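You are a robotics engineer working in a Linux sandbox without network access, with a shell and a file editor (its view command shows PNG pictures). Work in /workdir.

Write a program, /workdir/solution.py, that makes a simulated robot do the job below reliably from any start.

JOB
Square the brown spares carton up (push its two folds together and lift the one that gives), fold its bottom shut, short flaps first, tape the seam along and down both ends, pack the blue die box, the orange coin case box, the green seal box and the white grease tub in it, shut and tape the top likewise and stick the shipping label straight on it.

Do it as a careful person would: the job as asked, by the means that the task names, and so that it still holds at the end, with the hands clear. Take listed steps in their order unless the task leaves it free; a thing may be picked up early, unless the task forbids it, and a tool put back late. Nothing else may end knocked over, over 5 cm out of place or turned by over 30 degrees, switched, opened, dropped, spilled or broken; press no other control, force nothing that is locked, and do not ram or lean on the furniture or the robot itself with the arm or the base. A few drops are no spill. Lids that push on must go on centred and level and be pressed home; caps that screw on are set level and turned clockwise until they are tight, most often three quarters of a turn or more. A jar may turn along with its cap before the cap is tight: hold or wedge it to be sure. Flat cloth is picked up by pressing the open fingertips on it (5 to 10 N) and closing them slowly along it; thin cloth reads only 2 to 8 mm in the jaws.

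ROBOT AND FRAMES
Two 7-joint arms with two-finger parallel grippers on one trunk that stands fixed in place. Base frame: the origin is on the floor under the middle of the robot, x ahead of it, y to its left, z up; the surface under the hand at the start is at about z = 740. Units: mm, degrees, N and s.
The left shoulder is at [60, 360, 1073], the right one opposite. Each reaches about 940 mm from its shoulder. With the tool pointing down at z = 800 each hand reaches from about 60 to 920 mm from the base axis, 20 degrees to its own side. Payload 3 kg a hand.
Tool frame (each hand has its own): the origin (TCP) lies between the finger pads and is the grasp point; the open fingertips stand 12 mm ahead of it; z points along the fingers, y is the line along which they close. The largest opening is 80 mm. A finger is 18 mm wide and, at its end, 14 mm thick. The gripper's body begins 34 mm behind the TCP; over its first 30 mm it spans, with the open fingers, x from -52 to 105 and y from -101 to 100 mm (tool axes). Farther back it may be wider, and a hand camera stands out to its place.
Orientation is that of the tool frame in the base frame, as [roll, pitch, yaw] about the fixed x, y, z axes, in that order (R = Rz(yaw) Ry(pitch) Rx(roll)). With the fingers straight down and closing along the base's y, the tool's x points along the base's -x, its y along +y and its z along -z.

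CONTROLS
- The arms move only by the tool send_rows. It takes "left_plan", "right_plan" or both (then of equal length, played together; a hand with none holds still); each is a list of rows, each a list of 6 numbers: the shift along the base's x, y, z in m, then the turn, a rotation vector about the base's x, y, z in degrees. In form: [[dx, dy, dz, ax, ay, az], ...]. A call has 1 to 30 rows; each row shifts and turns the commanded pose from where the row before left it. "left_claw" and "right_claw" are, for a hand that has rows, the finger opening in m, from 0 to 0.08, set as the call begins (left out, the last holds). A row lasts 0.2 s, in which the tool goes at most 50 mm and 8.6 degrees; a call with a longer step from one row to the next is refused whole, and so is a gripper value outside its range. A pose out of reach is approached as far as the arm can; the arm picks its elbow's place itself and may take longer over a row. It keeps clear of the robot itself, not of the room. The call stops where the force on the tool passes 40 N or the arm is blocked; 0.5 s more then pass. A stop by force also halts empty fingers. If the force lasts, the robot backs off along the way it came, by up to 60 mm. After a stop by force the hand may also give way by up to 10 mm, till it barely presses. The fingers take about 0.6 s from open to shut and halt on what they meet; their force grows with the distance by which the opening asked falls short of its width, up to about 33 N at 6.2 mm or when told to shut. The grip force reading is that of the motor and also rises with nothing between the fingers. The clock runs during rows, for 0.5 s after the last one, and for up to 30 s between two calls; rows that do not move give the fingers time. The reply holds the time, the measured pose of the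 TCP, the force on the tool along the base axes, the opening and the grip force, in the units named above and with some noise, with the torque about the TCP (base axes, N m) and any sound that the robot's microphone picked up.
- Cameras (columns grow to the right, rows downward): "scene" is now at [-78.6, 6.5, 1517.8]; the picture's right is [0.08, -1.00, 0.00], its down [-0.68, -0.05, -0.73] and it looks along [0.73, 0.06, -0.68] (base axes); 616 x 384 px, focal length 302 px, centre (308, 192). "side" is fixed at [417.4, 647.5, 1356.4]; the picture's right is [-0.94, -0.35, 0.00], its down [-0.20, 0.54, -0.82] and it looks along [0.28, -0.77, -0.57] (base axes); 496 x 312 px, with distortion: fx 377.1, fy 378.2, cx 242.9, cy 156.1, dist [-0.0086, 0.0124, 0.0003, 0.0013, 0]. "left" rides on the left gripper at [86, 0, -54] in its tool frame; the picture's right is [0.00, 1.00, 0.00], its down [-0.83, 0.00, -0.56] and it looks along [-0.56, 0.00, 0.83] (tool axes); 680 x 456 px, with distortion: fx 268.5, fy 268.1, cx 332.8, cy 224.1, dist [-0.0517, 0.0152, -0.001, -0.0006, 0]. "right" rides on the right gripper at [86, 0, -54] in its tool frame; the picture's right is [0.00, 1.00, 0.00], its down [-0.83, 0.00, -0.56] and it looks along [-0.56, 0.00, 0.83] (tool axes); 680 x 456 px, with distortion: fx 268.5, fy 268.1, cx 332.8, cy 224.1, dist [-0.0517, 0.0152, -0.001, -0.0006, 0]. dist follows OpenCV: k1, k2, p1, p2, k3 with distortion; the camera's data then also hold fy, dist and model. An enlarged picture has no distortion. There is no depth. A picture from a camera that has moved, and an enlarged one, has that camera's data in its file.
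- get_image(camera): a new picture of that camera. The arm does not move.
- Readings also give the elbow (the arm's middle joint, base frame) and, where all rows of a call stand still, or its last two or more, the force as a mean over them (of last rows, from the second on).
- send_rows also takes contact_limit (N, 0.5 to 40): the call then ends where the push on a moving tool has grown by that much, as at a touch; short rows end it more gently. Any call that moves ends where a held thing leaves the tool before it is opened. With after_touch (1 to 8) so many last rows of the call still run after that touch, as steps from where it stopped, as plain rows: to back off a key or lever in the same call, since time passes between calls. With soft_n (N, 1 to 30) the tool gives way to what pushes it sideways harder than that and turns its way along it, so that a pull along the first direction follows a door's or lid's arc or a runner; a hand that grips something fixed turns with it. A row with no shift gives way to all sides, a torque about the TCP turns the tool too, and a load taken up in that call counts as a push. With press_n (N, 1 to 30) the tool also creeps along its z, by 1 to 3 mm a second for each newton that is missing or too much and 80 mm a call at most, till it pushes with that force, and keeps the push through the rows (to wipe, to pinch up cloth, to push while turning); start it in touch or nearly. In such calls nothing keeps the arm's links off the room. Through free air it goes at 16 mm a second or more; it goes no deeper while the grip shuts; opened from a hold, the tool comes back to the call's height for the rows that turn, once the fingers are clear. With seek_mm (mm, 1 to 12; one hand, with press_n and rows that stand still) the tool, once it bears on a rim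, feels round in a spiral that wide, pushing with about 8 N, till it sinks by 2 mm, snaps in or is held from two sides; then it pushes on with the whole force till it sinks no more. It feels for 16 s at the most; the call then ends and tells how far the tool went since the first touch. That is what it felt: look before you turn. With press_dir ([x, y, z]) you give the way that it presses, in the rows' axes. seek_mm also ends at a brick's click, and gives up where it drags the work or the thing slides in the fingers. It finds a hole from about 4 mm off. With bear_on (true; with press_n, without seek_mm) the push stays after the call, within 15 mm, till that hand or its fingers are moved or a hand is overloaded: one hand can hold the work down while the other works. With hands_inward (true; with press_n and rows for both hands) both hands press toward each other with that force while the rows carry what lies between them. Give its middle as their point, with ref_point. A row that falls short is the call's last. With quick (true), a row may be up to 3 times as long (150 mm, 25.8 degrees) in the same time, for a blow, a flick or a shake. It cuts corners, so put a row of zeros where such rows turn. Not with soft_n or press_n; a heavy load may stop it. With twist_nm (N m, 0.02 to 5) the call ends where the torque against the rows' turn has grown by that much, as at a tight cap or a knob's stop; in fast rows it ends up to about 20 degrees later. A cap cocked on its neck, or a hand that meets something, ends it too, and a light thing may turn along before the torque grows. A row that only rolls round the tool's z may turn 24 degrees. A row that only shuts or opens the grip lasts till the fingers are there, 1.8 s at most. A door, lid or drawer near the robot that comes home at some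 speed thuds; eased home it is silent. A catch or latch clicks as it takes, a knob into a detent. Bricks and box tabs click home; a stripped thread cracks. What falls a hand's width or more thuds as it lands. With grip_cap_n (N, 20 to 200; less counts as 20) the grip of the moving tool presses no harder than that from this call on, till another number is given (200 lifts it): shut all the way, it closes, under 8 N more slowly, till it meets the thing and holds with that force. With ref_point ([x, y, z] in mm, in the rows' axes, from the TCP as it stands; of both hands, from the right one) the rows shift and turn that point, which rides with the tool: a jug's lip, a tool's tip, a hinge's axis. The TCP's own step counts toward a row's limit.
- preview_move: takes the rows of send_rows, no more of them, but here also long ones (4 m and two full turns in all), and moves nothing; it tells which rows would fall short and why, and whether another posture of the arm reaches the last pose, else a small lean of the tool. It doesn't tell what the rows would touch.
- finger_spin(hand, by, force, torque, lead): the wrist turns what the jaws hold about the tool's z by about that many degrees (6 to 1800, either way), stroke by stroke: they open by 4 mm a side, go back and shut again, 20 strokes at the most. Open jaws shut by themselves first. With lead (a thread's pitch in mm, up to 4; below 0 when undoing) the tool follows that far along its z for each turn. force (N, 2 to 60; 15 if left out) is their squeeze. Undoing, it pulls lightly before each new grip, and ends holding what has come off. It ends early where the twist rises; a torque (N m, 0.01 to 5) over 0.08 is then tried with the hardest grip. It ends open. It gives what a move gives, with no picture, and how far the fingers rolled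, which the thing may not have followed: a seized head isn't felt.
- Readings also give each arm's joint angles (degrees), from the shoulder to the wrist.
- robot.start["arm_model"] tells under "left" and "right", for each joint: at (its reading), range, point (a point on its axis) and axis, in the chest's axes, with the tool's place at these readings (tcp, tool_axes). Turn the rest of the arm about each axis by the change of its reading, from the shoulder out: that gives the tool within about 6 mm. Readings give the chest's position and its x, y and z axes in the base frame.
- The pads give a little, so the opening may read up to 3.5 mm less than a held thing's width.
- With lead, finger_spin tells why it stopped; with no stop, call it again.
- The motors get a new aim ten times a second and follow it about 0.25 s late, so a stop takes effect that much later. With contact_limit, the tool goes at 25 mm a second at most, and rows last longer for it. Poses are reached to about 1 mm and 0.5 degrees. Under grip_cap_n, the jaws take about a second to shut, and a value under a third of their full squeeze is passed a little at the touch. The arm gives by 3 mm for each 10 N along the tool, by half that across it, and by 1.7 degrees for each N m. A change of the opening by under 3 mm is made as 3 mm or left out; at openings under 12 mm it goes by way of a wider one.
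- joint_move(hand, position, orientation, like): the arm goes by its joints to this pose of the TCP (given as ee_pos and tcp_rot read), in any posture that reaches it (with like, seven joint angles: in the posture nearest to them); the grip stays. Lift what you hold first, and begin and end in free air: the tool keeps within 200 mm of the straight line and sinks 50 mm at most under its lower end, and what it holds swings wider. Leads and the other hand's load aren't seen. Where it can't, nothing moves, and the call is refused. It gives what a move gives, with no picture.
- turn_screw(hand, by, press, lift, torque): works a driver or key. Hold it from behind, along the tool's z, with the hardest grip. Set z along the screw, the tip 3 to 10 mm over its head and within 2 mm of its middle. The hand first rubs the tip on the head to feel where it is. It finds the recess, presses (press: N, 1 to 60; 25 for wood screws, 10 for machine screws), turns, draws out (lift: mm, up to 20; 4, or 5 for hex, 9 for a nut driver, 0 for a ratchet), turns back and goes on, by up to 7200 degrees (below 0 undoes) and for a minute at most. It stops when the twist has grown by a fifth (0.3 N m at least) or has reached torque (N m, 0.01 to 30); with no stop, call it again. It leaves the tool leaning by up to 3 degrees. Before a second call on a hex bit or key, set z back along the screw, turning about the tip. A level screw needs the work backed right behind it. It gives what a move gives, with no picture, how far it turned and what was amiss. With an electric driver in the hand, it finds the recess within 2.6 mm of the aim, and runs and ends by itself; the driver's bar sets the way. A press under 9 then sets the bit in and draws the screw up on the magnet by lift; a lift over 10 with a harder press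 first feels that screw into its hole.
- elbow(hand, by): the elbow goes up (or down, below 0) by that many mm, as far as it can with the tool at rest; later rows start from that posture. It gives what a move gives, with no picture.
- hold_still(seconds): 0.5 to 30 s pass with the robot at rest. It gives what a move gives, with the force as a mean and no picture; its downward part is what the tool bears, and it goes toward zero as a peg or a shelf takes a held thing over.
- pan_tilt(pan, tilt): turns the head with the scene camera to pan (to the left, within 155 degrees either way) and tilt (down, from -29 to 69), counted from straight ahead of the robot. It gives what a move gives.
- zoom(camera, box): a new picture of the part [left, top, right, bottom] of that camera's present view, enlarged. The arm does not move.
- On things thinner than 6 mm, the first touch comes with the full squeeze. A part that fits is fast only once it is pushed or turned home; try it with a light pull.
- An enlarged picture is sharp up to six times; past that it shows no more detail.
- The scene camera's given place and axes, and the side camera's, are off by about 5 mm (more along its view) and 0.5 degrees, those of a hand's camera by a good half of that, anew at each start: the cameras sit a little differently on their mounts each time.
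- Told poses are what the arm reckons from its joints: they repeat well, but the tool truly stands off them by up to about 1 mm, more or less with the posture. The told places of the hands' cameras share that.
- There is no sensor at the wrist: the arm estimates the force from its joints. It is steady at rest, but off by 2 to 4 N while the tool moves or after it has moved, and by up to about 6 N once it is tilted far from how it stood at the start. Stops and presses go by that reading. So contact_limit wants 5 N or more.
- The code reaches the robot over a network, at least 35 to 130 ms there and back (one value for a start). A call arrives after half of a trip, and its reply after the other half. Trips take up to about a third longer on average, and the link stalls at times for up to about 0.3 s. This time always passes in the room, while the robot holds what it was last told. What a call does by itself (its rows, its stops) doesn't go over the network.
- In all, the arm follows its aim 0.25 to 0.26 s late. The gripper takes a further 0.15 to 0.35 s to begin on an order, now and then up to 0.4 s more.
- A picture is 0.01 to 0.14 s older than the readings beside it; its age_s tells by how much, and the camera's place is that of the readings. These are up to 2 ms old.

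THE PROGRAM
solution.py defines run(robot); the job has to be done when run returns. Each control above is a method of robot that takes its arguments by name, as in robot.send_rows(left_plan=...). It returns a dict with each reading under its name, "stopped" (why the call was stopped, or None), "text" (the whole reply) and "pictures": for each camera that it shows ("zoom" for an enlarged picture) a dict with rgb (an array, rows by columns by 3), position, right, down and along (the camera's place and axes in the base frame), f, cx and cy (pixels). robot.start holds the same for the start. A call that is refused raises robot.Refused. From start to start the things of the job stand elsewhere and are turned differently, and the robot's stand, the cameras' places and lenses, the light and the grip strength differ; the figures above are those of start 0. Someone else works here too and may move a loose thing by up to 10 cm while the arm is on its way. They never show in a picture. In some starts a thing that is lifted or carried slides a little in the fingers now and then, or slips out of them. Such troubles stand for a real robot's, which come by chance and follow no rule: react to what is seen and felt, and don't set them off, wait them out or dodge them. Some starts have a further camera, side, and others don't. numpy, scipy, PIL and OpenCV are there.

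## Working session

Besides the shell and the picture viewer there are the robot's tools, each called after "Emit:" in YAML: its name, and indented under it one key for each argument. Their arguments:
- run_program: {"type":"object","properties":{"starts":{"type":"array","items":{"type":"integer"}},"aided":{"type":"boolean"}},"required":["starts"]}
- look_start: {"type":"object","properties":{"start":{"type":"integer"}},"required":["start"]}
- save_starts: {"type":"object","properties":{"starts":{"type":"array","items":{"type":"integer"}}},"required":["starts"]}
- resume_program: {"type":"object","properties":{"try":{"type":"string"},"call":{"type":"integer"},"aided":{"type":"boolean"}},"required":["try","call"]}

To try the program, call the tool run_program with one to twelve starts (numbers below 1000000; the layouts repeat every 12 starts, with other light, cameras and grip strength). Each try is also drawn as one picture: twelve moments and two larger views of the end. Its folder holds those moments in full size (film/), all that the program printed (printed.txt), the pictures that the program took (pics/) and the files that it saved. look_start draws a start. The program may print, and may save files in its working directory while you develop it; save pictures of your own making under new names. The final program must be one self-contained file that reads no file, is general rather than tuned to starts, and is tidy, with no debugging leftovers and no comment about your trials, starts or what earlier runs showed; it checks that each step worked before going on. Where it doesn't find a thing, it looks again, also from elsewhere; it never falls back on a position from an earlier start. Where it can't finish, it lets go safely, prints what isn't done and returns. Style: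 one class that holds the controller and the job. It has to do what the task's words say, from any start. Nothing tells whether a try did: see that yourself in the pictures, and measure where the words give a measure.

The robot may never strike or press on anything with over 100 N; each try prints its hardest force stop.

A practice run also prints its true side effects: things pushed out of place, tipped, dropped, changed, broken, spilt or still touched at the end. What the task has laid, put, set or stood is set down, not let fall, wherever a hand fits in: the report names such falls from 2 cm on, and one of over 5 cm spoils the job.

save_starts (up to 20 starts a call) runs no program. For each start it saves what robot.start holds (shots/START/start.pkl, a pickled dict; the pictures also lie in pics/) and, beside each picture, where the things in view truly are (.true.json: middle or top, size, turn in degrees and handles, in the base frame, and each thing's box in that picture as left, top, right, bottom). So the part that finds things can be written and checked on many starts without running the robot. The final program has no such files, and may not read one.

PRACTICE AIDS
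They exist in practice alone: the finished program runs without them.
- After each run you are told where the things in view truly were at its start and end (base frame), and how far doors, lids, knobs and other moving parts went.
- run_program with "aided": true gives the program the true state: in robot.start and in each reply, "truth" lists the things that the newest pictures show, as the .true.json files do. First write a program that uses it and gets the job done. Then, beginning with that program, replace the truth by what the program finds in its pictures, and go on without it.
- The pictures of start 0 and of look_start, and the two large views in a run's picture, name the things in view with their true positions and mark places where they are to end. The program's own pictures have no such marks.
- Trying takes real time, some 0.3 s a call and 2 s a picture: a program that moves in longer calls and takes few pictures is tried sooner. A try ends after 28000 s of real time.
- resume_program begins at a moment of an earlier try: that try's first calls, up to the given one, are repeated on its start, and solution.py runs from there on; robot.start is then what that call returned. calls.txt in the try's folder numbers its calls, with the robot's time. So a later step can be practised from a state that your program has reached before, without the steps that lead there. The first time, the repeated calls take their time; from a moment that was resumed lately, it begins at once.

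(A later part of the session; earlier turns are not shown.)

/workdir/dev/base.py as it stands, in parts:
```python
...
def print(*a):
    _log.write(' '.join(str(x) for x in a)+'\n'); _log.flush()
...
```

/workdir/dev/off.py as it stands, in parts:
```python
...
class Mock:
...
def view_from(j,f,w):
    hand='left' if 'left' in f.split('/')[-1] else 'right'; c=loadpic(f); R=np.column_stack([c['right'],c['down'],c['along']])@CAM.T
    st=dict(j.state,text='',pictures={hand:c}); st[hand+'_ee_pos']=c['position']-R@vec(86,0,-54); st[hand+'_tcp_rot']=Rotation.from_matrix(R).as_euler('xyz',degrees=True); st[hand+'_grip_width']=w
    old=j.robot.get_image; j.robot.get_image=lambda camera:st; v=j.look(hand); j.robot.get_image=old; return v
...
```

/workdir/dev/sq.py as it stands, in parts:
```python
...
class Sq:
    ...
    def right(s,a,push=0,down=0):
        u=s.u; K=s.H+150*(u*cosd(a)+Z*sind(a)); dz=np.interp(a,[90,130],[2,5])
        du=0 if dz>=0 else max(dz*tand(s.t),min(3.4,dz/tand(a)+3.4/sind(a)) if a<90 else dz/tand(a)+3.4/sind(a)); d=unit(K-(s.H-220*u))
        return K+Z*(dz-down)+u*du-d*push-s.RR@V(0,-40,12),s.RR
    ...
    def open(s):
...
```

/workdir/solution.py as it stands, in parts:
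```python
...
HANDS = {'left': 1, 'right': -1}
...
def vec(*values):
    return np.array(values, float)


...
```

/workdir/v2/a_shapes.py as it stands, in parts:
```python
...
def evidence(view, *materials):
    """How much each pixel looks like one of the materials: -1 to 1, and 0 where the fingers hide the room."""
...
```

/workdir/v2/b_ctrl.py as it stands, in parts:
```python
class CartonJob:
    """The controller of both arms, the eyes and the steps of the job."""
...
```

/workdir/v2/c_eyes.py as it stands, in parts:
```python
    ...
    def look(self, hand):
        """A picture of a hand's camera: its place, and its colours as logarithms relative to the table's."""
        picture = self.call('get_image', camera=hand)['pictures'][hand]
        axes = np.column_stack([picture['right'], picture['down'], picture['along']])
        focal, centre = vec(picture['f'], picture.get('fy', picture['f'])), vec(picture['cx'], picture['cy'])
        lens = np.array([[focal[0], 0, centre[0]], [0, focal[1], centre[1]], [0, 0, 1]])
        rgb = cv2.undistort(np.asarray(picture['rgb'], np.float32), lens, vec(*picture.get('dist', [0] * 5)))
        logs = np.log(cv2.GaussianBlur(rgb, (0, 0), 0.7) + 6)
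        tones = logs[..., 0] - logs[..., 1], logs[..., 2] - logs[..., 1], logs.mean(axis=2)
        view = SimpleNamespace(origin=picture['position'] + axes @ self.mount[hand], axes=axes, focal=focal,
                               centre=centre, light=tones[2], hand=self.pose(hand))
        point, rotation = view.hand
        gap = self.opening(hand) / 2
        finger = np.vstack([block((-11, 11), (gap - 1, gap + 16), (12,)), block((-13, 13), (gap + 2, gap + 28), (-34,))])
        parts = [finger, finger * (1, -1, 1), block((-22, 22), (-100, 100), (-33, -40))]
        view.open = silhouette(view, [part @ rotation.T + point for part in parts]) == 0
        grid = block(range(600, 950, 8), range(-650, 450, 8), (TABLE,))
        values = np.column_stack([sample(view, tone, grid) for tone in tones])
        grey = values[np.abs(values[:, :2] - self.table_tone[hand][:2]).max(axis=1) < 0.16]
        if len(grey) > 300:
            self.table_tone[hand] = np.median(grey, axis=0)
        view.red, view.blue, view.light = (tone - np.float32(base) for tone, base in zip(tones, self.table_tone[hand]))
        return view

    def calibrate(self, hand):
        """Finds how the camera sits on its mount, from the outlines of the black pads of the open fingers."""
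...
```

```bash
cd /workdir; sed -i 's/centre=centre, light=tones\[2\], hand=self.pose(hand))/centre=centre, rgb=rgb, light=tones[2], hand=self.pose(hand))/' v2/c_eyes.py; grep -l "droop" runs/*/log.txt | tr '\n' ' '; grep -n "droop" runs/04[1-5]*/log.txt | cut -c1-110; ls runs/04[2-5]*/pics/*right.png | tr '\n' ' '; cat > dev/t2.py <<'E'
exec(open('/workdir/dev/off.py').read())
r=Mock(0); j=CartonJob(r); [j.calibrate(h) for h in HANDS]
def handle(view,half=11,top=-13):
    redness=cv2.GaussianBlur(view.rgb[...,0]-view.rgb[...,1],(0,0),1); slope=np.gradient(redness,axis=1); red=evidence(view,'red')>0
    p,R=view.hand; pts=[]
    for row in range(10,280,4):
        cols=np.flatnonzero(red[row,180:490])+180
        if len(cols)<30 or cols[-1]-cols[0]>len(cols)+6: continue
        e=[]
        for c,s in((cols[0],1),(cols[-1],-1)):
            w=np.arange(c-4,c+5); g=np.maximum(s*slope[row,w],0)**2; e.append(g@w/g.sum())
        ray=R.T@view.axes@np.append((vec(np.mean(e),row)-view.centre)/view.focal,1)
        pts.append(R.T@(view.origin-p)+ray*2*half*view.focal[0]/(e[1]-e[0]))
    pts=np.array(pts); k=np.ones(len(pts),bool)
    for _ in range(3):
        c=np.polyfit(pts[k,0],pts[k,2],1); res=pts[:,2]-np.polyval(c,pts[:,0]); k=np.abs(res)<=np.percentile(np.abs(res),75)
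    return -np.degrees(np.arctan(c[0])),c[1],res[k].std(),len(pts),pts[:,1].mean()
D=[('047_start0/pics/255',0,-2.7,1),('049_start0/pics/257',.2,.2,17),('050_start0/pics/258',.1,-1.4,.5),('050_start0/pics/277',.5,-1.2,1.5),(glob.glob('runs/051*/pics/*right.png')[0][5:-13]+sorted(glob.glob('runs/051*/pics/*right.png'))[-1][-13:-10],4.7,-1,.9)]
D+=[(f[5:-10],) for f in sorted(glob.glob('runs/04[02-5]*/pics/*right.png'))]
for d in D:
    v=view_from(j,f'runs/{d[0]}_right.png',22)
    try: print(d,np.array(handle(v,11)),np.array(handle(v,10.3))[:2])
    except Exception as e: pass
E
python3 dev/t2.py 2>/dev/null
```

```text
runs/040_start0/log.txt runs/043_start0/log.txt runs/046_start0/log.txt runs/047_start0/log.txt runs/049_start0/log.txt runs/050_start0/log.txt runs/051_start0/log.txt runs/043_start0/log.txt:22:   gun [56.7  0.5 -2.2] [-36.3  17.7   2.2] droop 2.7 [-1.2  0.   0.5] 20
runs/043_start0/log.txt:29:   gun [56.2  0.6 -2.4] [-36.6  17.8   1.9] droop 2.7 [-1.7  0.   0.3] 24
runs/043_start0/log.txt:40:   gun [56.2  0.  -2.8] [-36.6  16.9   1.8] droop 2.8 [-1.7  0.   0.1] 30
runs/043_start0/log.txt:75:   gun [ 41.6   4.2 -15.2] [-49.5  12.4   9.8] droop 15.3 [-14.3   0.    0.1] 51
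runs/043_start0/pics/243_right.png runs/043_start0/pics/246_right.png runs/043_start0/pics/248_right.png runs/043_start0/pics/252_right.png runs/043_start0/pics/258_right.png runs/043_start0/pics/281_right.png runs/044_start0/pics/000_right.png runs/045_start0/pics/000_right.png ('047_start0/pics/255', 0, -2.7, 1) [ 0.9 -9.7  0.1 56.  -0.2] [  0.9 -12.2]
('049_start0/pics/257', 0.2, 0.2, 17) [-0.2  5.9  0.3 68.  -0.1] [-0.2  2.4]
('050_start0/pics/258', 0.1, -1.4, 0.5) [ 1.6 -9.7  0.1 68.  -0.1] [  1.6 -12.1]
('050_start0/pics/277', 0.5, -1.2, 1.5) [  0.7 -10.9   0.   57.    0. ] [  0.7 -13.3]
('051_start0/pics/258', 4.7, -1, 0.9) [ 6.6 -8.3  0.1 68.  -0.2] [  6.6 -10.3]
('040_start0/pics/091',) [  0.6 121.7   0.7  27.   -2.2] [  0.6 110.8]
('040_start0/pics/094',) [ -0.5 -14.2   0.   65.   -0.1] [ -0.5 -16.5]
('040_start0/pics/097',) [ -0.2 -13.9   0.   61.   -0.1] [ -0.2 -16.2]
('040_start0/pics/103',) [  0.8 -12.5   0.1  65.   -0.2] [  0.8 -14.8]
('040_start0/pics/111',) [  0.3 -13.2   0.1  68.   -0.3] [  0.3 -15.5]
('040_start0/pics/138',) [  0.1 -13.8   0.   56.    0. ] [  0.1 -16. ]
('043_start0/pics/243',) [ -1.9 122.9   0.2  19.   -3.7] [ -1.9 111.7]
('043_start0/pics/246',) [ -0.4 -12.2   0.   66.    0.7] [ -0.4 -14.7]
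('043_start0/pics/248',) [  2.7 -12.1   0.   68.   -0.1] [  2.7 -14.2]
('043_start0/pics/252',) [ 4.6 -9.6  0.1 68.  -0.2] [  4.6 -11.7]
('043_start0/pics/258',) [ 4.7 -9.4  0.1 68.  -0.4] [  4.7 -11.6]
```

```bash
cd /workdir; python3 - <<'E'
s=open('dev/t2.py').read()
s=s.replace("def handle(view,half=11,top=-13):\n    redness=cv2.GaussianBlur(view.rgb[...,0]-view.rgb[...,1],(0,0),1);","def handle(view,mode,half=11):\n    I=view.rgb; redness=cv2.GaussianBlur([I[...,0]-I[...,1],view.red,(I[...,0]-I[...,1])/(I[...,0]+I[...,1]+12),np.minimum(view.red,.9),np.sqrt(I[...,0]+6)-np.sqrt(I[...,1]+6)][mode],(0,0),.8);")
s=s[:s.index("D+=")]+'''D+=[('040_start0/pics/094',-.6,0,-1.5),('040_start0/pics/097',-.3,0,-1.8),('040_start0/pics/103',-.3,0,-1.6),('040_start0/pics/138',0,0,-1.7),('043_start0/pics/248',2.7,0,.5),('043_start0/pics/252',2.7,0,.3),('043_start0/pics/258',2.8,0,.1)]
for d in D:
    v=view_from(j,f'runs/{d[0]}_right.png',22)
    print(d[0][:3],d[0][-3:],*[np.array(handle(v,m))[:2]-(d[1],d[3]-12) for m in range(5)])
'''
open('dev/t2.py','w').write(s)
E
python3 dev/t2.py
```

```text
047 255 [0.9 1.3] [0.9 1.5] [0.8 1.3] [1.2 1.8] [0.9 1.3]
049 257 [-0.4  0.8] [0. 2.] [-0.   1.7] [-0.2  1.5] [-0.5  1. ]
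050 258 [1.3 1.6] [1.6 2.1] [1.5 2. ] [1.9 2.4] [1.5 1.9]
050 277 [ 0.2 -0.4] [ 0.3 -0.1] [ 0.2 -0.3] [-0.1 -0.6] [ 0.2 -0.4]
051 258 [1.9 2.8] [2.2 3.3] [2.2 3.3] [2.3 3.4] [2.1 3.2]
040 094 [ 0.1 -0.7] [-0.5 -1.5] [-0.5 -1.5] [-0.5 -1.6] [-0.2 -1.1]
040 097 [ 0.  -0.1] [ 0. -0.] [-0.  -0.1] [ 0.1 -0. ] [ 0.  -0.1]
040 103 [1.1 1.1] [0.9 1. ] [0.9 0.9] [1.1 1.1] [0.9 0.8]
040 138 [ 0.1 -0.1] [-0.1 -0.1] [-0.  -0.2] [-0.  -0.2] [ 0.  -0.1]
043 248 [ 0.  -0.6] [ 0.1 -0.4] [ 0.  -0.5] [ 0.1 -0.5] [ 0.  -0.5]
043 252 [1.9 2.1] [2.5 3. ] [2.4 2.8] [2.5 2.9] [2.2 2.5]
043 258 [1.8 2.4] [2.4 3.2] [2.4 3.2] [2.5 3.3] [2.1 2.8]
```

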